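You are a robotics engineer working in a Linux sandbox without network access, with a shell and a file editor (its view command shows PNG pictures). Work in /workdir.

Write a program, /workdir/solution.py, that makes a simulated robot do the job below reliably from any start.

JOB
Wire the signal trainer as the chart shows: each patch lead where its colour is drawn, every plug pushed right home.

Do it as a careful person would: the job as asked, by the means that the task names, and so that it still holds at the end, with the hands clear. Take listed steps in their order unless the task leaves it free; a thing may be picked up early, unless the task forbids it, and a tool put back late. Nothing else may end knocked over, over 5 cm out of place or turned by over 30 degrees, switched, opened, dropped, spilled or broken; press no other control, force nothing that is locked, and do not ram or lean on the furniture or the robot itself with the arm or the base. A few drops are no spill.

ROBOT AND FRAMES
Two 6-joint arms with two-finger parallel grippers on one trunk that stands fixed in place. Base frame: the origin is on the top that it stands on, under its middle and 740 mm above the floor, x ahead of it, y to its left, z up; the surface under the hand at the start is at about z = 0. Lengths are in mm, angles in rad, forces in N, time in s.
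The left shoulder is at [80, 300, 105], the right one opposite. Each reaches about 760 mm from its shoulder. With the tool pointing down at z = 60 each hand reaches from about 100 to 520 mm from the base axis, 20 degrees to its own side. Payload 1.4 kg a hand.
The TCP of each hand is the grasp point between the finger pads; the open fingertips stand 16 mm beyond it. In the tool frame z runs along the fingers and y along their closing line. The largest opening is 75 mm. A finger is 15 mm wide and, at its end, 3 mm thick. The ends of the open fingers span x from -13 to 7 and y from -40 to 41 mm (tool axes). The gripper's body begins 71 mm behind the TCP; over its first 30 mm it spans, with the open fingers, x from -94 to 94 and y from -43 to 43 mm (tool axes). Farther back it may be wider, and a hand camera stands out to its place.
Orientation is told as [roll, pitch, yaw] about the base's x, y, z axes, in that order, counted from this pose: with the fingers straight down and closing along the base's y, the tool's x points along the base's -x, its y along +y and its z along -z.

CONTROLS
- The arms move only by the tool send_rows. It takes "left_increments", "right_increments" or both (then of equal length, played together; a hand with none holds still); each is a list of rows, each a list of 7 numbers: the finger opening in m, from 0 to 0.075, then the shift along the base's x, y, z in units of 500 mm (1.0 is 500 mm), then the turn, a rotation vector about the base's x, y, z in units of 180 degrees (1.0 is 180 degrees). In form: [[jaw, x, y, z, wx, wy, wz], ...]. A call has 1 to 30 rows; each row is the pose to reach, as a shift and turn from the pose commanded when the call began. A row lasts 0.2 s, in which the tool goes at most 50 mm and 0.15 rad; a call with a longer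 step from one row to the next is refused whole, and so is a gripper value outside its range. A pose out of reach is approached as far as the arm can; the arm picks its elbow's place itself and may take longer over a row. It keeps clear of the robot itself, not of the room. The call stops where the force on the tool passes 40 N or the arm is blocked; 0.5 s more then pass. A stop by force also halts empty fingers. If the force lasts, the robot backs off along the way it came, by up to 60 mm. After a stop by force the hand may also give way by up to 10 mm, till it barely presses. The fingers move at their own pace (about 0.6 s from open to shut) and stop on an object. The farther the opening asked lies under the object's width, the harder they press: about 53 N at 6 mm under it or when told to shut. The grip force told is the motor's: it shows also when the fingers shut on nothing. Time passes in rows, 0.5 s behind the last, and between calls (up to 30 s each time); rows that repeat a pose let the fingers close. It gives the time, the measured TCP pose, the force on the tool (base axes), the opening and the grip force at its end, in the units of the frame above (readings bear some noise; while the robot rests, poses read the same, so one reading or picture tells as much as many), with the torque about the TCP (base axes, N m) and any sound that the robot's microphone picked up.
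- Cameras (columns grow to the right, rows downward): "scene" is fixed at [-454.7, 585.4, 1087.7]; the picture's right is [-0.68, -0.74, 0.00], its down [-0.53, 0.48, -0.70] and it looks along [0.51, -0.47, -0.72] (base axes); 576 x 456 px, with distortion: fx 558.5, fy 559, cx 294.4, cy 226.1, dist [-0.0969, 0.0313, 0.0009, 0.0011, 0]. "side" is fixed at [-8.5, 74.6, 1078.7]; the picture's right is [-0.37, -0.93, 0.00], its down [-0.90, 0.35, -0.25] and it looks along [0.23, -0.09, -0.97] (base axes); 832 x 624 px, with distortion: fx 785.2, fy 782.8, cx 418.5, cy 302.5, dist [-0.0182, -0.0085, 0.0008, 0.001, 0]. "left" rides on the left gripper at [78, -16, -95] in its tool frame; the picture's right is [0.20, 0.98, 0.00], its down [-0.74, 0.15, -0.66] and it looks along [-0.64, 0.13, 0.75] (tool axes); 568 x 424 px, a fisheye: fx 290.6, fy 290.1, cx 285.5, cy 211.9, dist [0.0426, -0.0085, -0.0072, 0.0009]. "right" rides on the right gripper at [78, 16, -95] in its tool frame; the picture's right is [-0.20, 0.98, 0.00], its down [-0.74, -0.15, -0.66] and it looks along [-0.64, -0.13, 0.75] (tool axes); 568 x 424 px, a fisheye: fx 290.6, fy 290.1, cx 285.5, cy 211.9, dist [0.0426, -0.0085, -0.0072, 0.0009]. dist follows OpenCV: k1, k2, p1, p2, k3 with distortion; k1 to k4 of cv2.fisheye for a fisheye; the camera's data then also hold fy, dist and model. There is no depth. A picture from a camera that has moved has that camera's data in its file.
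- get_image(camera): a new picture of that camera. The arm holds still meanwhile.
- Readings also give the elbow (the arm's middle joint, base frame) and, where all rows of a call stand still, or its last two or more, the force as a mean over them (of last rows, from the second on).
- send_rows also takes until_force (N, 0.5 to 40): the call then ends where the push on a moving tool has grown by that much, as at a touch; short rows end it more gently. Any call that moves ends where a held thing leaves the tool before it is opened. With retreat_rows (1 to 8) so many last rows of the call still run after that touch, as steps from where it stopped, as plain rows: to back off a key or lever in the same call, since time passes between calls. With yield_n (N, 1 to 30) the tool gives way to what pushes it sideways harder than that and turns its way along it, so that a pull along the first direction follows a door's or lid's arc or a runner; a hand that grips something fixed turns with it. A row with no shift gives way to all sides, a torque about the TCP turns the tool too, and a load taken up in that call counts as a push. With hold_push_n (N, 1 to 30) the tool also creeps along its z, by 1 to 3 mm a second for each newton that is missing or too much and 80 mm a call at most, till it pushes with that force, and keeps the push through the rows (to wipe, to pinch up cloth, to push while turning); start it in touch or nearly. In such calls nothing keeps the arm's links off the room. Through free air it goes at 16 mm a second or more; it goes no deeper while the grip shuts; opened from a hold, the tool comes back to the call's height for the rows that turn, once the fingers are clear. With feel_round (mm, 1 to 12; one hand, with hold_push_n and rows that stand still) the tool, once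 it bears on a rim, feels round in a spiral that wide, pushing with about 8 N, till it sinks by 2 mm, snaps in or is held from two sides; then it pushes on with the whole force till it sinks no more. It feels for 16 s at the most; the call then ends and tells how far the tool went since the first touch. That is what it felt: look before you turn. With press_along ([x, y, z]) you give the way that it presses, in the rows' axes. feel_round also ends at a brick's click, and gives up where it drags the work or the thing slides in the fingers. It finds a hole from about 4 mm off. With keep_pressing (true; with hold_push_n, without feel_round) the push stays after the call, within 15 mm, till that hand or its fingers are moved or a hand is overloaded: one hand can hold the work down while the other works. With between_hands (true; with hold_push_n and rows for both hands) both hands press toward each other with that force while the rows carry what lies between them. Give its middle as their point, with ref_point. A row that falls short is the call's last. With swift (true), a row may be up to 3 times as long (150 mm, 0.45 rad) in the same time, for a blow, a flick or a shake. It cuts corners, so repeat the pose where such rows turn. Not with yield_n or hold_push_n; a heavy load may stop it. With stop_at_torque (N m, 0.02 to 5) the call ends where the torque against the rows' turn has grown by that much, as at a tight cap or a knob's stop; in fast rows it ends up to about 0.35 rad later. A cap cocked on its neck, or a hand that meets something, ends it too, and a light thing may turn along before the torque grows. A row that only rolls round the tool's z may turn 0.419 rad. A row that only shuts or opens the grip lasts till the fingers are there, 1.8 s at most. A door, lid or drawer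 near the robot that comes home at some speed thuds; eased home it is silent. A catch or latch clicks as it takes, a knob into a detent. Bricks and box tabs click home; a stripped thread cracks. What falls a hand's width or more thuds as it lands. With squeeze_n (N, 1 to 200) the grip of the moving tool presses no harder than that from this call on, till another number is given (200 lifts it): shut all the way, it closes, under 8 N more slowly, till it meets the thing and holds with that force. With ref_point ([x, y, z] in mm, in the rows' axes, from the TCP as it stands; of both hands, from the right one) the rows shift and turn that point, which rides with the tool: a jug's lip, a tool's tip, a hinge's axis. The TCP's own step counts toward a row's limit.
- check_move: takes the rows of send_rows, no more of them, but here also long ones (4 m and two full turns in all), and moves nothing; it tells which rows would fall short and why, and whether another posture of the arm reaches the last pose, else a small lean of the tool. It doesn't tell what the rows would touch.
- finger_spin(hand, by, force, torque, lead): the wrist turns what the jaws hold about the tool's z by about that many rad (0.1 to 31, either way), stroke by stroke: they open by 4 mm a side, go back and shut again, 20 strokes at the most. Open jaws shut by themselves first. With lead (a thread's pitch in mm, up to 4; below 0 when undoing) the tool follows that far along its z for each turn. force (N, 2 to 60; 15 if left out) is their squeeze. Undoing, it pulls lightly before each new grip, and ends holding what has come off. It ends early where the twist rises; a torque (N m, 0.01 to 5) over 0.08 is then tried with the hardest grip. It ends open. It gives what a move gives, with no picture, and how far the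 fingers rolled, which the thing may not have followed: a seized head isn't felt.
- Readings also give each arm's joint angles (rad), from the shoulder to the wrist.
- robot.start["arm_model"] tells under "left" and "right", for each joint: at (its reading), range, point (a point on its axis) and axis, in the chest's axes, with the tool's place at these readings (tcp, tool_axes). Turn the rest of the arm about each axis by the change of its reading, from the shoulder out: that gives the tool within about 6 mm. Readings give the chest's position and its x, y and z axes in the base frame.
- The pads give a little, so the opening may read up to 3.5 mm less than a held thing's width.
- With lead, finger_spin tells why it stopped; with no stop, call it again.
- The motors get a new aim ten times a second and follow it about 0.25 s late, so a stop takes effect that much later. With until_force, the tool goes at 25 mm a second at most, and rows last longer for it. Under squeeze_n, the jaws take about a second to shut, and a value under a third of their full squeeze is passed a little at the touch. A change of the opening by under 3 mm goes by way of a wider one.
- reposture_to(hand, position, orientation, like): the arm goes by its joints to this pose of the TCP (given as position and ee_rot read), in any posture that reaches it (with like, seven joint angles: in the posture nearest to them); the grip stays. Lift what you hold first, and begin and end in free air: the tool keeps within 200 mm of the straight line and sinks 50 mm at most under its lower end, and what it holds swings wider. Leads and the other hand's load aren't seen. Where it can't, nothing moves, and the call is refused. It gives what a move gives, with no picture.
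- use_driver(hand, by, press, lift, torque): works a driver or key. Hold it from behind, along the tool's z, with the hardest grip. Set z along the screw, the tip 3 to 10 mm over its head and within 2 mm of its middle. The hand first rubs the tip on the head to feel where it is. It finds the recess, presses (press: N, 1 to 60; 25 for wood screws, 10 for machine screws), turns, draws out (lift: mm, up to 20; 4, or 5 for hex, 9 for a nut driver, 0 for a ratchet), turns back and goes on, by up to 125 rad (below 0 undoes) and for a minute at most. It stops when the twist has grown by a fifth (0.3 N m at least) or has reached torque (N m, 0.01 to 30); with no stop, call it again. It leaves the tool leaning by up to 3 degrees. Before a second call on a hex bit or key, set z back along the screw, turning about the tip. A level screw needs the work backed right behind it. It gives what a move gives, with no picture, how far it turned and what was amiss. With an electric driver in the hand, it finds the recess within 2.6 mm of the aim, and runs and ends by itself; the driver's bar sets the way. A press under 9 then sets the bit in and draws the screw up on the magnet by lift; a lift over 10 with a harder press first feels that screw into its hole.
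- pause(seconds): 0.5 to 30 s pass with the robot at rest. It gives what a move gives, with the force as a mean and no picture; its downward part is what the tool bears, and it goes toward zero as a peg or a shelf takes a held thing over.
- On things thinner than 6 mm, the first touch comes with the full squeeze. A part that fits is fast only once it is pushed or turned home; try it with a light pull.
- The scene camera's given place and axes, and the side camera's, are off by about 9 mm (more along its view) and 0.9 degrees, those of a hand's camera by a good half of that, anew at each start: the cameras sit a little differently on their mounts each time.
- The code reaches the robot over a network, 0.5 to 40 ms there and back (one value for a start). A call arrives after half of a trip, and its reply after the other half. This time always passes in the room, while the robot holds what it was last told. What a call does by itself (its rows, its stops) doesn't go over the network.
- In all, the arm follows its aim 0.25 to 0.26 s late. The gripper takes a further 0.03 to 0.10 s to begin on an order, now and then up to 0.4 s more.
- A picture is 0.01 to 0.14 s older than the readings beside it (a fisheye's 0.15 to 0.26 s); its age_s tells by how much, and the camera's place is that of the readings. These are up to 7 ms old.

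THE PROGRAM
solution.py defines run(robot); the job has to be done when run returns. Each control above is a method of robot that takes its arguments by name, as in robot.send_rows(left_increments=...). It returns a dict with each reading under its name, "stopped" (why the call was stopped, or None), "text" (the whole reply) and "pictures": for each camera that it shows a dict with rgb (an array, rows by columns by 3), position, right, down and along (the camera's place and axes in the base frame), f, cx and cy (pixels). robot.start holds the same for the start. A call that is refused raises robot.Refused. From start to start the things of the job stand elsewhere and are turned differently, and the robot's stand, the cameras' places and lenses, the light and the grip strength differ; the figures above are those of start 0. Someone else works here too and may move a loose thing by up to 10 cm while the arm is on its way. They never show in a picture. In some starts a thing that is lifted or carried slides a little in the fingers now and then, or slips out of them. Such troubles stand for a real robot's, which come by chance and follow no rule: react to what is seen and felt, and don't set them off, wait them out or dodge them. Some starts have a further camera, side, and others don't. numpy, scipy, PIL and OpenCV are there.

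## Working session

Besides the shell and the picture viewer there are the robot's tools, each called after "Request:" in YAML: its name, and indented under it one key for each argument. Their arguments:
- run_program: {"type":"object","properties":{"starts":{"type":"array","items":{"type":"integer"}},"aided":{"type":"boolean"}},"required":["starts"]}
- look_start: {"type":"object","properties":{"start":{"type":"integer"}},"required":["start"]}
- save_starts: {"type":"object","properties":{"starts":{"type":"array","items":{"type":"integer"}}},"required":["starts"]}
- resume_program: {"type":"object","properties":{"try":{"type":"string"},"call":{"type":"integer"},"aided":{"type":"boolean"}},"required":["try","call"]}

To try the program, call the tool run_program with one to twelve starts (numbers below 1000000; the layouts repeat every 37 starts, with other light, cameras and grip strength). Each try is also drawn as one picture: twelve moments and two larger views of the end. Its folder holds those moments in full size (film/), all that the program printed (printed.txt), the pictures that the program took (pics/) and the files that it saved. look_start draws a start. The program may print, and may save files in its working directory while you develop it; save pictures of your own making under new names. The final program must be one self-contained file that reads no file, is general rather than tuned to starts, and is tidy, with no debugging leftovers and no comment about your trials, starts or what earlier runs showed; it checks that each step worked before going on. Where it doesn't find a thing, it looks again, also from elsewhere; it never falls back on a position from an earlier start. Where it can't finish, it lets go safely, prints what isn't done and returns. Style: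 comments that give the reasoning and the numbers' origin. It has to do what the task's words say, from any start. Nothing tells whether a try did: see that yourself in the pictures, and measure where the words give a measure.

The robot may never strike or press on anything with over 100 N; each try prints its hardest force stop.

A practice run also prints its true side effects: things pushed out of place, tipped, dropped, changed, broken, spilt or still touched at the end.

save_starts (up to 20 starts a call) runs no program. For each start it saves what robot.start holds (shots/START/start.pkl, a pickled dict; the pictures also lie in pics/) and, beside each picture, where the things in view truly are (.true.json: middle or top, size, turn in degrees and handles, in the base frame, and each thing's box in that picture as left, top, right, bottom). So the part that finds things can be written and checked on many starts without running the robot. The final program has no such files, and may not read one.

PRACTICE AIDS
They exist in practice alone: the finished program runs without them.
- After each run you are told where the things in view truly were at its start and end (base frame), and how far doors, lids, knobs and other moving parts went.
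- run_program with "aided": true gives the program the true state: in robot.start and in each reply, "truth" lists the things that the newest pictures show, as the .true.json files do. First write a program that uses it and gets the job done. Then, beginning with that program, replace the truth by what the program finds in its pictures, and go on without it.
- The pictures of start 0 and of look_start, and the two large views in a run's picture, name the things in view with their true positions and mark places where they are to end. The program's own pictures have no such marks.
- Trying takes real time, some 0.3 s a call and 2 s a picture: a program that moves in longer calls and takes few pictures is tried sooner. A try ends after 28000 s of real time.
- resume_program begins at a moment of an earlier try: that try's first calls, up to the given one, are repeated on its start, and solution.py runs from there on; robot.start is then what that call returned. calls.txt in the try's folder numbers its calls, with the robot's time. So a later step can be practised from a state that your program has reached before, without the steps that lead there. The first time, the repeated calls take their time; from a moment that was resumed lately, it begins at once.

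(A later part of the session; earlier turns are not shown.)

```bash
cd /workdir && cat src/e_bench.py src/f_chart.py
```

```text
# ---------------------------------------------------------------- what the hands must keep clear of

CHART_LEAN, CHART_HALF_WIDTH, CHART_HEIGHT = 30 * DEG, 212., 270.
PAD = np.array([1., 0., 11.])       # middle of the fingertips' pads, in the tool frame
PIN = TIP - HALF_BODY[0]
GRIP_BACK = 5.                      # gripped so far behind its middle, a plug ends well between the pads


def held_plug(grip):
    """Middle and axes, in the tool frame, of a plug held at grip = (x, y, z, slant)."""
    return grip[..., :3], turn(1, grip[..., 3] - np.pi / 2)


def held_tip(grip):
    middle, axes = held_plug(grip)
    return middle + TIP * axes[..., 0]


def turned(grip, slant):
    """The grips after turning to these slants; the plug turns about a point 10 mm behind its middle."""
    return np.c_[grip[:3] + 10 * vec(np.sin(slant) - np.sin(grip[3]), 0, np.cos(slant) - np.cos(grip[3])), slant]


def finger_rear(z):
    return np.interp(-z, [-16, 35, 58], [-5, -48, -96])


def finger_shape(opening):
    """One finger as measured from pictures: (level, front and rear, inner and outer face, xyz)."""
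    z = np.linspace(16, -58, 11)[:, None]
    up = (16 - z) / 74
    x = np.c_[7 + 0 * z, finger_rear(z)]
    return np.stack([vec(x, opening / 2, z), vec(x, opening / 2 + 3 + np.c_[24 * up ** 1.5, 10 * up], z)], 2)


def past_fingers(eye, points, opening):
    """1 for points (tool frame) that the hand's camera sees past the nearer finger, 0 for others."""
    part = np.maximum((np.sign(eye[1]) * opening / 2 - points[..., 1]) / (eye[1] - points[..., 1]), 0)
    x, _, z = np.moveaxis(points + part[..., None] * (eye - points), -1, 0)
    return ramp(np.maximum(x - 7, z - 16), -1, 1)


def hand_spheres(opening, camera):
    """The hand as spheres (x, y, z, radius); their margin grows with the distance from the fingertips."""
    spheres = []
    for front, rear in finger_shape(opening)[:, :, 1]:
        ring, radius = [front, rear, rear * [1, -1, 1], front * [1, -1, 1], front], (16 - front[2]) / 12
        for a, b in zip(ring, ring[1:]):
            spheres += [(*point, radius) for point in np.linspace(a, b, int(norm(b - a) / (7 + 2 * radius)) + 2)[1:]]
    spheres += [(x, y, z, 14) for x in (-88, -44, 0) for y in (-38, 0, 38) for z in (-72, -95)]
    spheres += [(-44, 0, -130, 40), (*camera + [4, 0, -5], 21)]
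    spheres += [(x, camera[1] * x / 80, -101, 12) for x in (25, 45, 65)]
    return np.array(spheres)


def tip_drop(R, opening):
    """How far the lowest corner of the fingertips lies under the TCP."""
    return -(R[..., 2, :] @ vec(*combos([-5, 7], [-3 - opening / 2, 3 + opening / 2], 16)).T).min(-1)


def open_sight(view, margin=7):
    """1 where a hand camera's picture shows the room, 0 where it shows the hand or the lens's rim."""
    lens, hidden = view.at(*view.arm.camera()), np.zeros(view.rgb.shape[:2], np.uint8)
    for side in (1, -1):
        uv = lens.project(finger_shape(view.width) * [1, side, 1])
        for level in range(len(uv) - 1):
            cv2.fillConvexPoly(hidden, cv2.convexHull(uv[level:level + 2].reshape(-1, 2).astype(np.int32)), 1)
    rail = lens.project(vec(7, np.linspace(-70, 70, 9), -65))
    cv2.fillPoly(hidden, [np.vstack([rail, rail[::-1] + [0, 300]]).astype(np.int32)], 1)
    hidden[norm(np.indices(hidden.shape).T - view.centre[::-1]).T > 1.07 * view.focal[0]] = 1
    return 1 - cv2.dilate(hidden, np.ones((2 * margin + 1,) * 2)).astype(np.float32)


def box_distance(points, low, high):
    over = np.maximum(low - points, points - high)
    return norm(np.maximum(over, 0)) + np.minimum(over.max(-1), 0)


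def post_distance(points, xy, radius, top):
    return np.maximum(norm(points[..., :2] - xy) - radius, points[..., 2] - top)


class Tether:
    """The cable of a held plug, wound about the fingers as about a drum.

    It leaves them on the side away from the pin (`way`) and runs to `anchor`: the seated other
    plug if `fixed`, else where the rest of the lead lies.
    """
    LENGTH, DRUM = 320., 38.

    def __init__(self, arm, q, way, anchor, fixed):
        self.kin, self.anchor, self.fixed = arm.kin, anchor, fixed
        self.exit = np.pi * (way < 0)
        self.bearing = 0.
        wound = self.along(q[None])[1][0]
        self.bearing = wrap(wound) + q[0] - q[5] + self.exit

    def along(self, q):
        """The anchor's bearing, the winding and the spare length at postures (last axis but one)."""
        p, R = self.kin.forward(q)
        to = self.anchor - p - R @ [-25, 0, -25]
        bearings = np.unwrap(np.insert(bearing(to), 0, self.bearing, -1))[..., 1:]
        wound = bearings - (q[..., 0] - q[..., 5]) - self.exit
        flat = norm(to[..., :2]) + self.DRUM * np.maximum(abs(wound) - 70 * DEG, 0)
        # The bends behind the two plugs take about 45 mm.
        return bearings, wound, self.LENGTH - 45 - np.hypot(flat, to[..., 2]) * self.fixed

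    def after(self, q):
        moved = copy.copy(self)
        moved.bearing = self.along(q)[0][-1]
        return moved

    def cost(self, q):
        _, wound, spare = self.along(q)
        return (np.maximum(abs(wound) / (130 * DEG) - 1, 0) ** 2 * 3 + np.maximum(1 - spare / 80, 0) ** 2 * 5).max(-1)


Grasp = collections.namedtuple('Grasp', 'cost p R grip opening')


class Bench:
    """Where the trainer, the chart and the table's edges are, and which sockets are filled."""

    def __init__(self, arms):
        self.arms = arms
        self.t, self.yaw = np.zeros(3), 0.
        self.chart = None               # foot of the chart's face: (middle, yaw)
        self.edges = []                 # walls may stand at the table's edges
        self.seated = {}
        self.random, self.restless = np.random.default_rng(0), 0.

    def whim(self, n):
        """Random surcharges, so that what has failed is not tried the same way again."""
        return self.restless * self.random.random(n)

    @property
    def R(self):
        return turn(2, self.yaw)

    def local(self, points):
        return (points - self.t) @ self.R

    def world(self, points):
        return points @ self.R.T + self.t

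    def clearance(self, points, floor=0.):
        """Distance of points from everything above the `floor`, which is the table or the panel."""
        local = self.local(points)
        gaps = [post_distance(points, (0, 0), 55, 2000)]        # the pole of the cameras
        gaps += [box_distance(local, *CASE)] * (floor < TOP)
        gaps += [post_distance(local, xy, 12, TOP + 25) for xy in KNOBS]
        gaps += [post_distance(local, SOCKETS[i, :2], 8, TOP + 38) for i in self.seated]
        for arm in self.arms:
            gaps += [post_distance(points, arm.kin.base[:2], 50, 150),
                     box_distance(points - arm.kin.base, [-38, -102, -20], [38, 102, 15])]
        if self.chart is None:          # until it is found, it may stand anywhere behind the trainer
            behind, half_width = local - [55, 0, 0], 330
        else:
            behind, half_width = (points - self.chart[0]) @ turn(2, self.chart[1]), CHART_HALF_WIDTH
        gaps += [behind @ [-np.cos(CHART_LEAN), 0, np.sin(CHART_LEAN)]]
        gaps[-1] = np.maximum.reduce([gaps[-1], abs(behind[..., 1]) - half_width, behind[..., 2] - CHART_HEIGHT])
        gaps += [edge[2] - local[..., :2] @ edge[:2] for edge in self.edges]
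        return np.minimum.reduce(gaps)

    def shown(self, eye, points):
        """Whether points lie in the open, with nothing known between them and the eye."""
        way = points[:, None] + np.arange(0, 130, 8)[:, None] * unit(eye - points)[:, None]
        return (self.clearance(way).min(1) > 1) & (unit(eye - points)[:, 2] > .45)

    def room(self, arm, q, opening, floor=None, grip=None):
        """Least clearance of the hand, and of a plug held at `grip`, at motor angles q.

        The fingertips may touch the `floor`, if one is given.
        """
        spheres = hand_spheres(opening, arm.mount.t)
        if grip is not None:
            spheres = np.vstack([spheres, np.r_[held_tip(grip), 3], np.r_[(held_tip(grip) + grip[:3]) / 2, 7]])
        q = q + arm.bend(q)
        (p, R), joints = arm.kin.forward(q), arm.kin.joints(q)
        points = p[..., None, :] + spheres[:, :3] @ inv(R)
        # The motor of the wrist's second joint stands out from the wrist centre.
        motor = apply(turn(2, q[..., 0]) @ turn(1, arm.kin.plane(q)[1]), [70, 0, 0])[..., None, :]
        points = np.concatenate([points, joints[..., 3:, :], joints[..., 3:, :] + motor], -2)
        radii = np.r_[spheres[:, 3], 42, 45]
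        height = points[..., 2] + (0 if floor is None else np.r_[ramp(spheres[:, 2], -30, 0) * 20, 0, 0] - floor)
        shoulder, upper = joints[..., :1, :], joints[..., 1:2, :] - joints[..., :1, :]
        along = np.clip(((points - shoulder) * upper).sum(-1) / (upper * upper).sum(-1), 0, 1)
        own_arm = norm(points - shoulder - along[..., None] * upper) - 45
        return (np.minimum.reduce([self.clearance(points, floor or 0), height, own_arm]) - radii).min(-1)

    def cost(self, arm, q, opening, wanted=10., floor=None, tether=None):
        """Price of passing through the postures q (last axis but one): infinite if impossible."""
        margin = arm.kin.margin(q).min(-1)
        cost = np.full(margin.shape, np.inf)
        possible = margin > .035
        if possible.any():
            room = self.room(arm, q[possible], opening, floor).min(-1)
            cost[possible] = np.where(room < 0, np.inf, 2 * ramp(room, wanted, 0) ** 2
                                      + ramp(margin[possible], .2, .035) ** 2)
        return cost + (tether.cost(q) if tether else 0)

    # ------------------------------------------------------------ choosing poses

    def viewpoints(self, arm, target, distances, lowest, tilts=(-40, -25, -10, 5, 15)):
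        """Postures in which the target shows just ahead of the fingers, and their prices."""
        side, tilt, distance = combos(bearing(arm.kin.base - target) + np.arange(-100, 101, 20) * DEG,
                                      np.array(tilts) * DEG, distances)
        R = tool_axes(side, tilt)
        p = target - apply(R, arm.mount.t + distance[:, None] * unit(vec(-.35, -arm.mount.t[1] / 200, 1)))
        q = arm.solve(p, R)
        cost = self.cost(arm, q[:, None], arm.jaw, wanted=40) + np.where(p[:, 2] < lowest, np.inf, 0)
        return q, cost + ramp(-tilt, -.2, .7) ** 2

    def grasps(self, arm, plug, opening):
        """Ways to take a plug, cheapest first.

        The slant is the pin's angle from the fingers' direction toward the camera side. The
        hand leans over the plug's cable end if it can, so that little turning is left to do.
        """
        pose, wide = plug.pose, opening > 24
        way, lean, roll, skew = combos([1, -1], np.r_[-30:10:10, 10:41:5] * DEG, np.arange(-20, 21, 10) * DEG,
                                       np.array([-30, -15, 0, 15, 30] if wide else [0]) * DEG)
        R = turn(2, pose[3] + skew) @ turn(0, roll) @ tool_axes((way < 0) * np.pi, way * lean)
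        # The fingertips go down to the floor, unless the plug hangs well above it.
        spot = pose[:3] - GRIP_BACK * plug_axes(pose)[:, 0]
        height = max(plug.floor, spot[2] - 13) + tip_drop(R, 12)
        p = spot - R[:, :, 0] - R[:, :, 2] * ((spot[2] - R[:, 2, 0] - height) / R[:, 2, 2])[:, None]
        grip = np.c_[apply(inv(R), pose[:3] - p) * [1, 0, 1], way * (np.pi / 2 - pose[4] - lean)]
        q = arm.solve(p[:, None] + np.array([0, 30])[:, None] * UP, R[:, None])
        tips = vec(*combos([-5, 1, 7], np.outer([-1, 1], np.linspace(10, opening / 2 + 4, 4)), 13))
        cost = (self.cost(arm, q, opening, floor=plug.floor) + 25 * plug.clutter(p[:, None] + tips @ inv(R)).mean(1)
                + ramp(abs(grip[:, 3]), 55 * DEG, 110 * DEG) * 4 + (roll / (13 * DEG)) ** 2
                + (skew / (16 * DEG)) ** 2 + 1.5 * (not wide) + self.whim(len(p)))
        cost[lean > np.where(way > 0, 31, 41) * DEG] = np.inf       # the fingers' sloping edge limits this
        return [Grasp(cost[i], p[i], R[i], grip[i], opening) for i in np.argsort(cost) if cost[i] < np.inf]

    def pivots(self, arm, grip, goal, near, tether):
        """Ways to turn a held plug to the slant `goal` against a wall of the trainer.

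        The pin's tip creeps up the wall while the hand swings up and in: first till the plug is
        nearly upright, then tilting. Returns (price, direction of the push, p, R, grips) along it.
        """
        walls = ([(x, s * CASE[1, 1], -s * np.pi / 2) for s in (1, -1) for x in np.linspace(-112, 22, 6)]
                 + [(CASE[0, 0], y, 0.) for y in np.linspace(-126, 126, 9)])
        wall, skew, dip = combos(np.arange(len(walls)), np.array([-20, 0, 20]) * DEG, np.array([35, 42, 50]) * DEG)
        x, y, push = np.array(walls)[wall].T
        spot, push = self.world(vec(x, y, 0)), push + self.yaw + skew
        way, part = 1 if grip[3] > goal else -1, np.linspace(0, 1, 9)
        last = way * 10 * DEG - goal
        first = way * np.minimum(np.pi / 2 - dip - way * grip[3], way * last)
        R = tool_axes(push[:, None] + (way < 0) * np.pi, first[:, None] + ramp(part, .35, 1) * (last - first[:, None]))
        grips = turned(grip, grip[3] + part * (goal - grip[3]))
        p = (spot - 2 * heading(push))[:, None] + (TOP - 22 + 9 * part)[:, None] * UP - apply(R, held_tip(grips))
        cost = (self.cost(arm, arm.solve(p[:, ::2], R[:, ::2]), 12, wanted=6, tether=tether) + norm(spot - near) / 120
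                + abs(skew) * 2 + ramp(dip, 50 * DEG, 35 * DEG) ** 2 + self.whim(len(p)))
        return [(cost[i], heading(push[i]), p[i], R[i], grips) for i in np.argsort(cost)[:8] if cost[i] < np.inf]

    def drags(self, arm, start, end, floor):
        """Ways to drag a plug between two places under the shut fingertips, as (price, p, R)."""
        side, tilt, roll = combos(bearing(arm.kin.base - start) + np.arange(-120, 121, 20) * DEG,
                                  np.arange(-45, 31, 15) * DEG, np.arange(-20, 21, 20) * DEG)
        R = tool_axes(side, tilt) @ turn(0, roll)
        lowest = vec(1 - 6 * ramp(abs(tilt), 0, .2) * np.sign(tilt), 0, 16)
        p = start - apply(R, lowest)
        q = arm.solve(p[:, None] + np.array([25 * UP, -6 * UP, end - start - 6 * UP]), R[:, None])
        cost = self.cost(arm, q, 0, 8, floor) + (tilt / .5) ** 2 + (roll / .35) ** 2 + self.whim(len(p))
        return [(cost[i], p[i], R[i]) for i in np.argsort(cost) if cost[i] < np.inf]

    def insertions(self, arm, socket, slants, tether=None):
        """Ways to hold a plug upright over a socket, as (price, camera side, slant), cheapest first."""
        hole = self.world(SOCKETS[socket])
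        side, slant = combos(bearing(arm.kin.base - hole) + np.arange(-120, 121, 10) * DEG, slants)
        R = tool_axes(side, -slant)
        p = hole - R @ PAD + TIP * UP
        q = arm.solve(p[:, None] + np.array([-PIN + 4, 25])[:, None] * UP, R[:, None])
        cost = (self.cost(arm, q, 18, 15., tether=tether) + ((slant - 21 * DEG) / (12 * DEG)) ** 2
                + .1 * q[:, 0, 5] ** 2 + self.whim(len(p)))
        return [(cost[i], side[i], slant[i]) for i in np.argsort(cost) if cost[i] < np.inf]


def panel_white(views):
    """A camera's colour cast, from the brighter half of the white panel (views in its frame)."""
    spots = grid(-110, 25, -130, 130, 5., TOP)
    paper = np.concatenate([sample(v.rgb, v.project(spots)) for v in views]).reshape(-1, 3).astype(float)
    paper = np.median(paper[paper.sum(1) >= np.median(paper.sum(1))], 0) + 1
    return paper / paper.mean()


def find_edges(views):
    """Straight ends of the table's green top near the trainer, as (nx, ny, offset) in its frame."""
    spots = grid(-480, 421, -520, 521, 5.)
    table, seen = np.zeros((2,) + spots.shape[:2], bool)
    for view in views:
        rgb = smooth(sample(view.rgb, view.project(spots)) / panel_white([view]), .7)
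        shows = rgb.min(-1) > 0
        green = norm(rgb / (rgb.sum(-1, keepdims=True) + 1e-9) - TABLE_HUE) < .025
        table |= ndimage.binary_opening(green, np.ones((7, 7)))
        seen |= shows
    edges = []
    for side in (0, np.pi / 2, -np.pi / 2) if table.sum() > 2000 else ():
        normals = heading(side + np.arange(-15, 15.1, .5) * DEG)
        reach = np.sort(spots[table] @ normals.T, 0)
        i = reach[-150:].var(0).argmin()        # the true edge has most of the table right along it
        beyond = spots @ normals[i] - reach[-60, i]
        if (seen & (beyond > 20) & (beyond < 30)).sum() > 200:
            edges.append((*normals[i, :2], reach[-60, i]))
    return edges


# ---------------------------------------------------------------- the chart

# The chart draws the panel 1.165 times its size, with the controller's row 227 mm up its face.
DOTS = SOCKETS[:, :2] * 1.165 + [227, 0]
# The chart's inks, as parts of the paper's brightness.
INKS = {'red': (.9, .25, .25), 'yellow': (1.1, .9, .27), 'blue': (.27, .45, .9),
        'green': (.23, .58, .33), 'white': (1.1, 1.1, 1.1), 'black': (.24, .24, .25)}


def on_chart(pose, spots):
    """Base-frame points of spots (up the face, to the left) for poses (x, y, yaw) of its foot."""
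    face = vec(spots[..., 0] * np.sin(CHART_LEAN), spots[..., 1], spots[..., 0] * np.cos(CHART_LEAN))
    points = face.reshape(-1, 3) @ inv(turn(2, pose[..., 2])) + (pose * [1, 1, 0])[..., None, :]
    return points.reshape(pose.shape[:-1] + face.shape)


def circle(radius, n):
    return radius * heading((np.arange(n) + .5) * 2 * np.pi / n)[:, :2]


def find_chart(bench, views):
    """Pose of the chart's foot, from the pattern of its dots, and the mean contrast of these."""
    inks = [np.dstack([smooth(np.log(v.rgb.min(-1) + np.float32(10)), .8), v.sight]) for v in views]
    spots = DOTS[:, None] + np.vstack([circle(5.5, 4), circle(12.5, 6)])

    def score(poses, blur=None):
        points, total, count = on_chart(poses, spots), 0., 0.
        for view, ink in zip(views, inks):
            values = sample(ink, view.project(points))
            seen = values[..., 1].min(-1) > .9
            paper = np.sort(values[..., 4:, 0])[..., 2]
            total += seen * np.clip(paper - values[..., :4, 0].max(-1), 0, .6)
            count += seen
        return (total / (count + .5)).mean(-1)
    x, y, yaw = combos(np.arange(40, 240, 5.), np.arange(-160, 161, 5.), np.arange(-16, 17, 4) * DEG)
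    poses = bench.world(vec(x, y, 0)) + vec(0, 0, bench.yaw + yaw)
    pose = optimise(score, poses[score(poses).argmax()], [5, 5, 4 * DEG], rounds=8)
    return pose, score(pose[None])[0]


def read_chart(pose, views):
    """{colour: (socket, socket)} as drawn, or None unless every lead is plain to read."""
    step, corner = 1.5, np.array([120., -180.])
    points = on_chart(pose, grid(corner[0], 255, corner[1], 180, step)[..., :2])
    sheets = []
    for view in views:
        uv = view.project(points)
        sheet, seen = sample(view.rgb.astype(np.float32), uv), sample(view.sight, uv) > .9
        paper = smooth(cv2.morphologyEx(smooth(sheet, 1), cv2.MORPH_CLOSE, np.ones((19, 19))), 3)
        sheets.append(np.ma.array(sheet / (paper + 1), mask=np.dstack([~seen] * 3)))
    sheet = np.ma.median(np.ma.stack(sheets), 0).filled(9).astype(np.float32)

    def colours(spots):
        return sample(sheet, ((spots - corner) / step)[..., ::-1])

    def match(spots, ink):
        return ramp(norm(colours(spots) - ink), .5, .2).mean(-1)
    if colours(DOTS[:, None] + circle(6, 6)).max() > 2:     # a dot shows in no view
        return None
    lines = DOTS[:, None, None] + np.linspace(.2, .8, 13)[:, None] * (DOTS - DOTS[:, None])[:, :, None]
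    wiring = {}
    for colour, ink in INKS.items():
        # A plug fills its dot to the middle, where a free socket is drawn with a dark hole.
        dots = np.minimum(match(DOTS[:, None] + circle(1, 3), ink), match(DOTS[:, None] + circle(4.5, 6), ink))
        pairs = np.triu(np.minimum.outer(dots, dots) * (1 + match(lines, ink)), 1)
        second, best = np.argsort(pairs, None)[-2:]
        if pairs.flat[best] < .6 or pairs.flat[second] > .75 * pairs.flat[best]:
            return None
        wiring[colour] = tuple(int(i) for i in np.unravel_index(best, pairs.shape))
    return wiring if len({i for pair in wiring.values() for i in pair}) == 2 * len(wiring) else None
```

```bash
cd /workdir && cat src/g_setup.py; cat build.py dev.py res.sh t22.py
```

```text
# ---------------------------------------------------------------- getting to know the place

class Setback(Exception):
    """A step did not work; the job goes on with a new look."""


class Workplace:
    """The arms, what they know of the bench, and their ways through free air."""

    def __init__(self, robot):
        self.robot = robot
        self.arms = [Arm(robot, hand) for hand in ('left', 'right')]
        self.bench = Bench(self.arms)
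        self.workers = []               # arms that reach the trainer
        self.active = None
        self.wiring = None

    def look(self, arm):
        view = arm.look()
        view.sight = open_sight(view)
        DBG.look(self, view)  #DBG
        return view

    def lifted(self, arm, q, height, inward):
        """Motor angles from q straight up to `height`, then `inward` mm toward the arm's base."""
        p, R = arm.place(q)
        top = vec(p[0], p[1], max(p[2], height))
        way = np.vstack([np.linspace(p, top, int((top[2] - p[2]) / 20) + 2),
                         top + inward * heading(bearing(arm.kin.base - p))])
        way = arm.solve(way, R)
        # High up the wrist cannot keep the tool's tilt; it stays at its limit.
        return np.clip(way, arm.kin.range[:, 0] + .03, arm.kin.range[:, 1] - .03)

    def travel(self, arm, goal, lowest=0., hold=1):
        """Up, across and down to the motor angles `goal`, on the lowest way that is clear."""
        if self.active not in (None, arm):
            self.park(self.active)
        self.active = arm
        ways = []
        for inward in (0, 70, 140):
            for height in (lowest, 110, 140, 170, 210):
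                up, down = (self.lifted(arm, q, max(height, lowest), inward) for q in (arm.q, goal))
                path = np.vstack([up, np.linspace(up[-1], down[-1], 24), down[::-1], goal])
                room = self.bench.room(arm, path, max(arm.jaw, 12), 0., arm.held)
                spare = (room - np.minimum(12, np.linspace(room[0], room[-1], len(room)) - 3)).min()
                if arm.tether:
                    spare = min(spare, arm.tether.along(path)[2].min() / 3 - 3)
                ways.append((min(spare, 0), -len(ways), np.vstack([up[1:], down[::-1], goal])))
                if spare >= 0:
                    break
            if spare >= 0:
                break
        spare, _, path = max(ways, key=lambda way: way[:2])
        DBG.say('travel', arm.hand, 'way', len(ways), 'spare', round(spare), 'to', arm.place(goal)[0])  #DBG
        if spare < -10:
            raise Setback('no clear way for the %s arm' % arm.hand)
        if arm.follow(path, hold=hold) or abs(arm.q - goal).max() > .12:
            raise Setback('the %s arm was held up on its way' % arm.hand)
        DBG.say('travel strain', (arm.strain * 1e3).round())  #DBG

    def park(self, arm):
        """Folds an arm back over its own side of the table."""
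        self.active = arm
        self.travel(arm, np.array([.15 * np.sign(arm.kin.base[1]), -.45, 1.85, 1.15, np.pi / 2, 0]), 170)
        self.active = None

    def look_at(self, arm, target, distances=(190, 230), lowest=120., unlike=(), near=None, **options):
        """A picture of the target from a direction unlike that of the given views, in a posture
        near the given one; None if it is out of reach."""
        q, cost = self.bench.viewpoints(arm, target, distances, lowest, **options)
        p, R = arm.place(q)
        cost += .15 * norm(q - arm.q) if near is None else .6 * norm(q - near)
        for view in unlike:
            cost += 3 * ramp(norm(unit(p + R @ arm.mount.t - target) - unit(view.t - target)), .55, 0)
        if cost.min() == np.inf:
            return None
        self.travel(arm, q[cost.argmin()], lowest, hold=2)
        view = self.look(arm)
        view.target = target
        return view

    # ------------------------------------------------------------ trainer and arms

    def find_trainer(self):
        """Roughly, from the fixed cameras; if the arms hide it, again with the arms folded back."""
        pictures = {k: v for k, v in self.robot.start['pictures'].items() if k in ('scene', 'side')}
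        for _ in range(2):
            views = [View(picture) for picture in pictures.values()]
            fits = [search_panel(view, (120, 640, -760, 560), 2., np.arange(-40, 41, 1.5) * DEG) for view in views]
            score, x, y, yaw = max(fits)
            if score > 4.5:             # of 14 sockets; clutter reaches about 3
                self.bench.t, self.bench.yaw = vec(x, y, 0), yaw
                self.bench.edges = find_edges([view.within(vec(x, y, 0), turn(2, yaw))
                                               for view, (score, x, y, yaw) in zip(views, fits) if score > 4.5])
                return
            self.bench.t = vec(900, 0, 0)
            for arm in self.arms:
                self.park(arm)
            pictures = {k: self.robot.get_image(camera=k)['pictures'][k] for k in pictures}
        raise Setback('the trainer was not found')

    def calibrate(self, sightings):
        """Fits the arms' errors and the trainer's place to the sockets seen in many views."""
        bench, n = self.bench, len(SPREAD)
        arms = [arm for arm in self.arms if any(view.arm is arm for view, _ in sightings)]
        data = []
        for arm in arms:
            views, found = zip(*[s for s in sightings if s[0].arm is arm])
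            data.append((np.array([v.q for v in views]), np.array([v.lag for v in views]),
                         np.repeat(np.arange(len(views)), [len(f) for f in found]),
                         SOCKETS[[i for f in found for i in f]], np.array([uv for f in found for uv in f.values()])))

        def misfits(x):
            for k, (arm, (q, lag, index, sockets, pixels)) in enumerate(zip(arms, data)):
                errors = USUAL + SPREAD * x[3 + n * k:][:n]
                (p, R), (t, M) = arm.place(q, lag, errors), arm.camera(errors)
                points = sockets @ turn(2, x[2]).T + vec(x[0], x[1], 0)
                yield arm.mount.lens(apply(inv(R @ M)[index], points - (p + R @ t)[index])) - pixels
        x = np.concatenate([bench.t[:2], [bench.yaw]] + [(arm.errors - USUAL) / SPREAD for arm in arms])
        # The sockets of one view share its error, so each counts as if it were 2 px uncertain.
        x = least_squares(lambda x: np.r_[np.vstack(list(misfits(x))).ravel() / 2, x[3:]], x,
                          x_scale=np.r_[10, 10, .03, np.ones(len(x) - 3)]).x
        bench.t, bench.yaw = vec(x[0], x[1], 0), x[2]
        for k, arm in enumerate(arms):
            arm.errors = USUAL + SPREAD * x[3 + n * k:][:n]
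        return np.concatenate([np.sqrt(np.bincount(d[2], norm(e) ** 2) / np.bincount(d[2]))
                               for d, e in zip(data, misfits(x))])

    def refreshed(self, view):
        """A view placed anew by the latest calibration."""
        placed = view.arm.view(view.picture, view.q, view.lag)
        placed.sight, placed.width = view.sight, view.width
        return placed

    def tour(self):
        """Looks at the panel from postures as unlike as possible; returns the views."""
        bench, sightings, views = self.bench, [], []
        self.workers = [arm for arm in self.arms if norm(bench.world(CASE.mean(0)) - arm.kin.base) < 560]
        for arm in sorted(self.workers, key=lambda arm: norm(bench.t - arm.kin.base)):
            visited, good, arm.jaw = [], 0, 4.     # shut fingers hide least
            while good < 10 and len(visited) < 18:
                # The first view keeps well away, as the trainer's place may be 40 mm off until then.
                options = [bench.viewpoints(arm, bench.world(vec(x, y, TOP)), (170, 210, 250), 120 if good > 2 else 165)
                           for x in (-70, -20) for y in (-60, 0, 60)]
                q, cost = (np.concatenate(part) for part in zip(*options))
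                if visited:
                    cost -= 5 * norm((q[:, None] - visited) * [1.5, 1, 1, 1, 1.3, .6]).min(1) * min(1, .3 + .25 * good)
                if cost.min() == np.inf:
                    break
                visited.append(q[cost.argmin()])
                self.travel(arm, visited[-1], 140, hold=2)
                views.append(self.look(arm))
                found = find_collars(views[-1].within(bench.t, bench.R), 40 if good > 2 else 110)
                DBG.say('tour', arm.hand, len(found))  #DBG
                if len(found) >= 6:
                    good += 1
                    sightings.append((views[-1], found))
                    errors = self.calibrate(sightings)
            if good < 6:
                self.workers.remove(arm)
        if not self.workers:
            raise Setback('the hand cameras did not get to see the panel')
        DBG.say('calibrated', errors, bench.t, bench.yaw / DEG, [a.errors * np.r_[[1e3] * 18, 1, 1, 1, [1e3] * 5] for a in self.workers])  #DBG
        placed = [resect(self.refreshed(view).within(bench.t, bench.R), SOCKETS[list(found)],
                         np.array(list(found.values())), .7, 4., .015) for view, found in sightings]
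        for arm in self.workers:
            arm.white = panel_white([view for view in placed if view.arm is arm])
        self.print = Print(placed)
        return [self.refreshed(view) for view in views]

    def study_chart(self, views):
        """Finds and reads the chart; looks at it from further sides until it is plain."""
        bench, frontal = self.bench, []
        for attempt in range(8):
            pose, contrast = find_chart(bench, views + frontal)
            if contrast > .22:          # a true fit gives 0.3 or more, others stay under 0.15
                bench.chart = pose * [1, 1, 0], pose[2]
                self.wiring = read_chart(pose, views + frontal) if frontal else None
                DBG.say('chart', bench.local(bench.chart[0]), (pose[2] - bench.yaw) / DEG, contrast, self.wiring)  #DBG
                if self.wiring:
                    return
            else:
                pose = bench.world(vec(100, 0, 0)) + UP * bench.yaw
            target = on_chart(pose, np.array([170., (0, 80, -80)[attempt % 3]]))
            view = self.look_at(self.active or self.workers[0], target, (260, 300, 340), 150,
                                unlike=frontal, tilts=(-75, -60, -45))
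            frontal += [view] if view else []
        raise Setback('the chart could not be read')
import glob,sys
def source(): return ''.join(open(f).read() for f in sorted(glob.glob('/workdir/src/*.py')))
if __name__=='__main__': open('/workdir/solution.py','w').write(source())
import glob,pickle,os,json,time
for _f in sorted(glob.glob('/workdir/src/*.py')): exec(compile(open(_f).read(),_f,'exec'))
np.set_printoptions(precision=1,suppress=True,linewidth=170)
from mont import mont
class Fake:
    def __init__(s,start): s.start=start
def draw_box(im,view,m,A,k=1,o=(0,0),col=(255,0,255)):
    P=lambda p:tuple(np.round(((view.project(m+A@np.array(p,float))-o+.5)*k-.5)*16).astype(int).tolist())
    for a in(-1,1):
        for b in(-1,1):
            for p,q in(((-13,6*a,6*b),(13,6*a,6*b)),((13*a,-6,6*b),(13*a,6,6*b)),((13*a,6*b,-6),(13*a,6*b,6))): cv2.line(im,P(p),P(q),col,1,cv2.LINE_AA,4)
    cv2.circle(im,P((TIP,0,0)),24,col,-1,cv2.LINE_AA,4)
def crop(view,uv,k=3,r=45):
    o=np.round(uv).astype(int)-r; im=cv2.warpAffine(view.rgb,np.array([[1.,0,-o[0]],[0,1,-o[1]]]),(2*r,2*r)); return cv2.resize(im,None,fx=k,fy=k,interpolation=cv2.INTER_CUBIC),o
def crop_box(view,m,A,k=3,r=45):
    im,o=crop(view,view.project(m+A[:,0]*6),k,r); draw_box(im,view,m,A,k,o); return im[...,::-1]
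class Counted:
    """counts calls so that checkpoints can be resumed"""
    def __init__(s,robot,n=0): s._r=robot; s.n=n; s.start=robot.start; s.Refused=robot.Refused; s.truth=None; s.t=0
    def __getattr__(s,k):
        f=getattr(s._r,k)
        def g(**kw):
            s.n+=1; t0=time.time(); r=f(**kw); DBG.spent[int(k=='get_image')]+=time.time()-t0
            if 'truth' in r and r['truth']: s.truth=r['truth']
            s.t=r.get('time',s.t)
            if r.get('stopped'): DBG.say('   STOP',r['stopped'][:80])
            for key in r:
                if 'sound' in key or 'heard' in key or 'reach' in key: DBG.say('   ',key,str(r[key])[:90])
            return r
        return g
def slim(v):
    w=copy.copy(v); w.picture=None; w.hand=v.arm.hand; w.white=v.arm.white; w.cam=v.arm.camera(); w.arm=None; w.sight=None; w.rgb=cv2.imencode('.png',v.rgb)[1]; return w
def unslim(w):
    v=copy.copy(w); v.rgb=cv2.imdecode(w.rgb,1)
    class A: white=w.white; camera=staticmethod(lambda:w.cam)
    v.arm=A; v.sight=open_sight(v); return v
class DBG:
    robot=None; gauge={}; spent=np.zeros(2); t0=time.time()
    @staticmethod
    def begin(robot): DBG.robot=Counted(robot); return DBG.robot
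    @staticmethod
    def say(*a):
        if DBG.robot: print(f'[{DBG.robot.n}]',*[round(float(x),2) if isinstance(x,(float,np.floating)) else x for x in a],file=open('log.txt','a'),flush=True)
    @staticmethod
    def record(*a):
        if DBG.robot: pickle.dump((DBG.robot.n,)+a,open('data.pkl','ab'))
    @staticmethod
    def look(W,v):
        v.call=DBG.robot.n; v.truth=DBG.robot.truth; DBG.record('view',slim(v),W.bench.t,W.bench.yaw,W.bench.chart,dict(W.bench.seated))
    @staticmethod
    def check(W,tag):
        r=W.robot; W.robot=None
        for a in W.arms: a.robot=None
        import gzip
        pickle.dump((W,r.n),gzip.open(f'ck_{r.n}.pkl','wb',1)); DBG.say('CHECKPOINT',tag,'t',r.t,'wall',time.time()-DBG.t0,'moves,pics',DBG.spent,'cpu',time.process_time()); W.robot=r
        for a in W.arms: a.robot=r
    @staticmethod
    def load(robot,f):
        import gzip
        W,n=pickle.load(gzip.open(f,'rb')); DBG.robot=W.robot=Counted(robot,n)
        for a in W.arms: a.robot=W.robot
        return W
    @staticmethod
    def plug(colour,near):
        T=[t for t in DBG.robot.truth or [] if t['name']==colour+' banana plug']
        if T: t=min(T,key=lambda t:norm(near-t['centre'])); return np.array(t['centre']),t['tilt'],t['yaw']
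    @staticmethod
    def plugs(W,view,colour,found):
        if not DBG.robot or view.t is None: return
        fresh=getattr(view,'call',-1)==DBG.robot.n
        if fresh: DBG.say('plugs',colour,*[show(W,f) for f in found if f[0]>.35])
        for i,(q,x,sure,*_) in enumerate(found):
            q=[q]
            if fresh and q[0]>.4: cv2.imwrite(f'close_{DBG.robot.n:03d}_{i}.png',crop_box(view,x[:3],plug_axes(x),2,55))
            t=DBG.plug(colour,x[:3]) if fresh and q[0]>.75 else None
            if t and norm(t[0]-x[:3])<30: DBG.gauge[view.arm.hand]=(x[:3]+4.5*plug_axes(x)[:,0]-t[0])*[1,1,0]
    @staticmethod
    def snap(W,arm):
        arm.send([arm.q+arm.lag],touching=True,hold=0) if 0 else None
        v=W.look(arm); DBG.say('snap')
    @staticmethod
    def grip(W,arm):
        v=W.look(arm); T=true_grip(arm,W.colour,arm.held[3]); F=lambda g:'%s %.0f'%(g[:3],g[3]/DEG)
        DBG.say('taken',F(arm.held),*(['truth',F(T)] if T is not None else [])); DBG.record('taken',W.colour,arm.held,T)
    @staticmethod
    def held(W,arm,view,colour,before,lens,sc):
        g=arm.held; T=true_grip(arm,colour,g[3])
        F=lambda g:'%s %.0f'%(g[:3],g[3]/DEG)
        DBG.say('held',F(before),'->',F(g),'sc %.0f far %.0f@%.0f'%sc,'w',arm.width,*(['truth',F(T)] if T is not None else []))
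        DBG.record('held',colour,before,g,T)
        cv2.imwrite(f'held_{DBG.robot.n:03d}.png',crop_box(lens,*held_plug(g),2,55))
    @staticmethod
    def sight(W,view,loc,socket,mouth):
        arm=view.arm; t,M=arm.camera(); R=loc.R@M.T; p=loc.t-R@t; tip=p+R@held_tip(arm.held)
        DBG.say('sight',socket,'tip-hole',tip-SOCKETS[socket],'mouth-kin',mouth-W.bench.world(SOCKETS[socket]))
    @staticmethod
    def home(W,arm,colour,socket):
        if not DBG.robot.truth: return
        v=W.look(arm); loc=W.print.register(v.within(W.bench.t,W.bench.R))
        if loc is None: DBG.say('home: no print'); return
        t,M=arm.camera(); R=loc.R@M.T; p=loc.t-R@t; u=-UP@R; m=(SOCKETS[socket]+13*UP-p)@R; g=np.r_[m,np.arctan2(u[0],u[2])]
        DBG.say('HOME grip',m,round(g[3]/DEG),'side',round(u[1]/DEG),'tip err',held_tip(arm.held)-m-TIP*u)
        DBG.record('home',colour,g)
        cv2.imwrite(f'home_{DBG.robot.n:03d}.png',crop_box(v.at(t,M),*held_plug(g),2,55))
def true_grip(arm,colour,near=0.):
    p,R=arm.pose; t=DBG.plug(colour,p); G=DBG.gauge.get(arm.hand)
    if t is None or G is None or norm(t[0]+G-p)>50: return None
    s=np.arange(-120,120,.25)*DEG; u=vec(np.sin(s),0,np.cos(s))@R.T; e=abs(np.degrees(np.arccos(-u[:,2]))-t[1])+.02*abs(s-near)/DEG
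    i=e.argmin(); m=(t[0]+G-4.5*u[i]-p)@R
    return np.r_[m,s[i]]
def records(run):
    f=open(run+'/data.pkl','rb'); out=[]
    while True:
        try: out.append(pickle.load(f))
        except EOFError: return out
def show(W,f):
    q,x,sure,*_=f; return 'q%.2f%s %s %.0f'%(q,'!'*bool(sure),W.bench.local(x[:3]).round().astype(int),wrap(x[3]-W.bench.yaw)/DEG)+(' d%.0f r%.0f'%tuple(x[4:]/DEG) if abs(x[4:]).max()>.08 else '')
def load_ck(f):
    import gzip
    W=pickle.load(gzip.open(f,'rb'))[0]
    for a in W.arms: a.tether=None
    return W
Sighting.__new__.__defaults__=(0.,None)
Plan.__new__=staticmethod(lambda c,*a:tuple.__new__(c,a[:7]))
#!/bin/bash
# usage: res.sh run call [python lines]   (no args: whole run)
if [ -z "$1" ]; then printf "import sys\nsys.path.insert(0,'/workdir')\nfrom dev import *\n" > /workdir/solution.py; exit; fi
cat > /workdir/solution.py <<F
import sys
sys.path.insert(0,'/workdir')
from dev import *
def run(robot):
    W=DBG.load(robot,'/workdir/runs/$1/ck_$2.pkl')
    for a in W.arms: a.tether=None
    ${3:-W.connect_all()}
F
from dev import *
import sys
def pts(x,spots):   # x: centre xyz, yaw, lean, roll
    R=turn(2,x[...,3])@turn(1,x[...,4])@turn(0,x[...,5]); f=vec(0,spots[...,1],spots[...,0]-190)
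    return (f.reshape(-1,3)@inv(R)+x[...,None,:3]).reshape(x.shape[:-1]+f.shape)
def fit(v,b):
    ink=np.dstack([smooth(np.log(v.rgb.min(-1)+np.float32(10)),.8),v.sight]); spots=DOTS[:,None]+np.vstack([circle(5,4),circle(13,6)])
    def score(x,blur=None):
        val=sample(ink,v.project(pts(x,spots))); seen=val[...,1].min(-1)>.9
        return (seen*np.clip(np.sort(val[...,4:,0])[...,2]-val[...,:4,0].mean(-1),0,.8)).mean(-1)
    x,y,z,yaw=combos(np.arange(130,330,8.),np.arange(-120,121,5.),np.arange(140,190,6.),np.arange(-8,9,8)*DEG)
    P=np.c_[b.world(vec(x,y,z)),yaw+b.yaw,0*x+30*DEG,0*x]; s=np.concatenate([score(p) for p in np.array_split(P,8)])
    best=max((optimise(score,P[i],[6,4,6,.07,.1,.04],rounds=16,size=300) for i in np.argsort(-s)[:3]),key=lambda x:score(x[None])[0])
    return best,score(best[None])[0]
ims=[]
for s in sys.argv[1:]:
    R=[r for r in records(f'runs/034_start{s}') if r[1]=='view']
    n0=[int(l[1:l.index("]")]) for l in open(f"runs/034_start{s}/log.txt") if "calibrated" in l or "CHECKP" in l]+[99]; R=[r for r in R if n0[0]<r[0]<=n0[1]]
    D=[]
    for r in R:
        v=unslim(r[2]); b=Bench([]); b.t,b.yaw=r[3],r[4]
        x,c=fit(v,b); print(s,r[0],b.local(x[:3]),(x[3:]-[b.yaw,0,0])/DEG,round(c,2),'cam',b.local(v.t))
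        if c>.55: D.append((v,v.project(pts(x,DOTS))))
        im=v.rgb[...,::-1].copy()
        for uv in v.project(pts(x,np.vstack([DOTS,[[0,212],[0,-212],[312,212],[312,-212]]]))): cv2.circle(im,tuple(uv.astype(int).tolist()),2,(255,0,255),-1)
        ims.append(im[:280,40:530])
    if len(D)>2:
        f=lambda y:np.concatenate([(v.project(pts(y[:6],(DOTS-[190,0])*y[6]+[190,0]))-uv).ravel() for v,uv in D])
        o=least_squares(f,np.r_[x,1.]); print('   joint',b.local(o.x[:3]),(o.x[3:6]-[b.yaw,0,0])/DEG,'scale %.3f'%o.x[6],'rms',o.fun.std())
mont(ims[::2][:12],4,'v/a.png',.9,labels=['']*len(ims))
```

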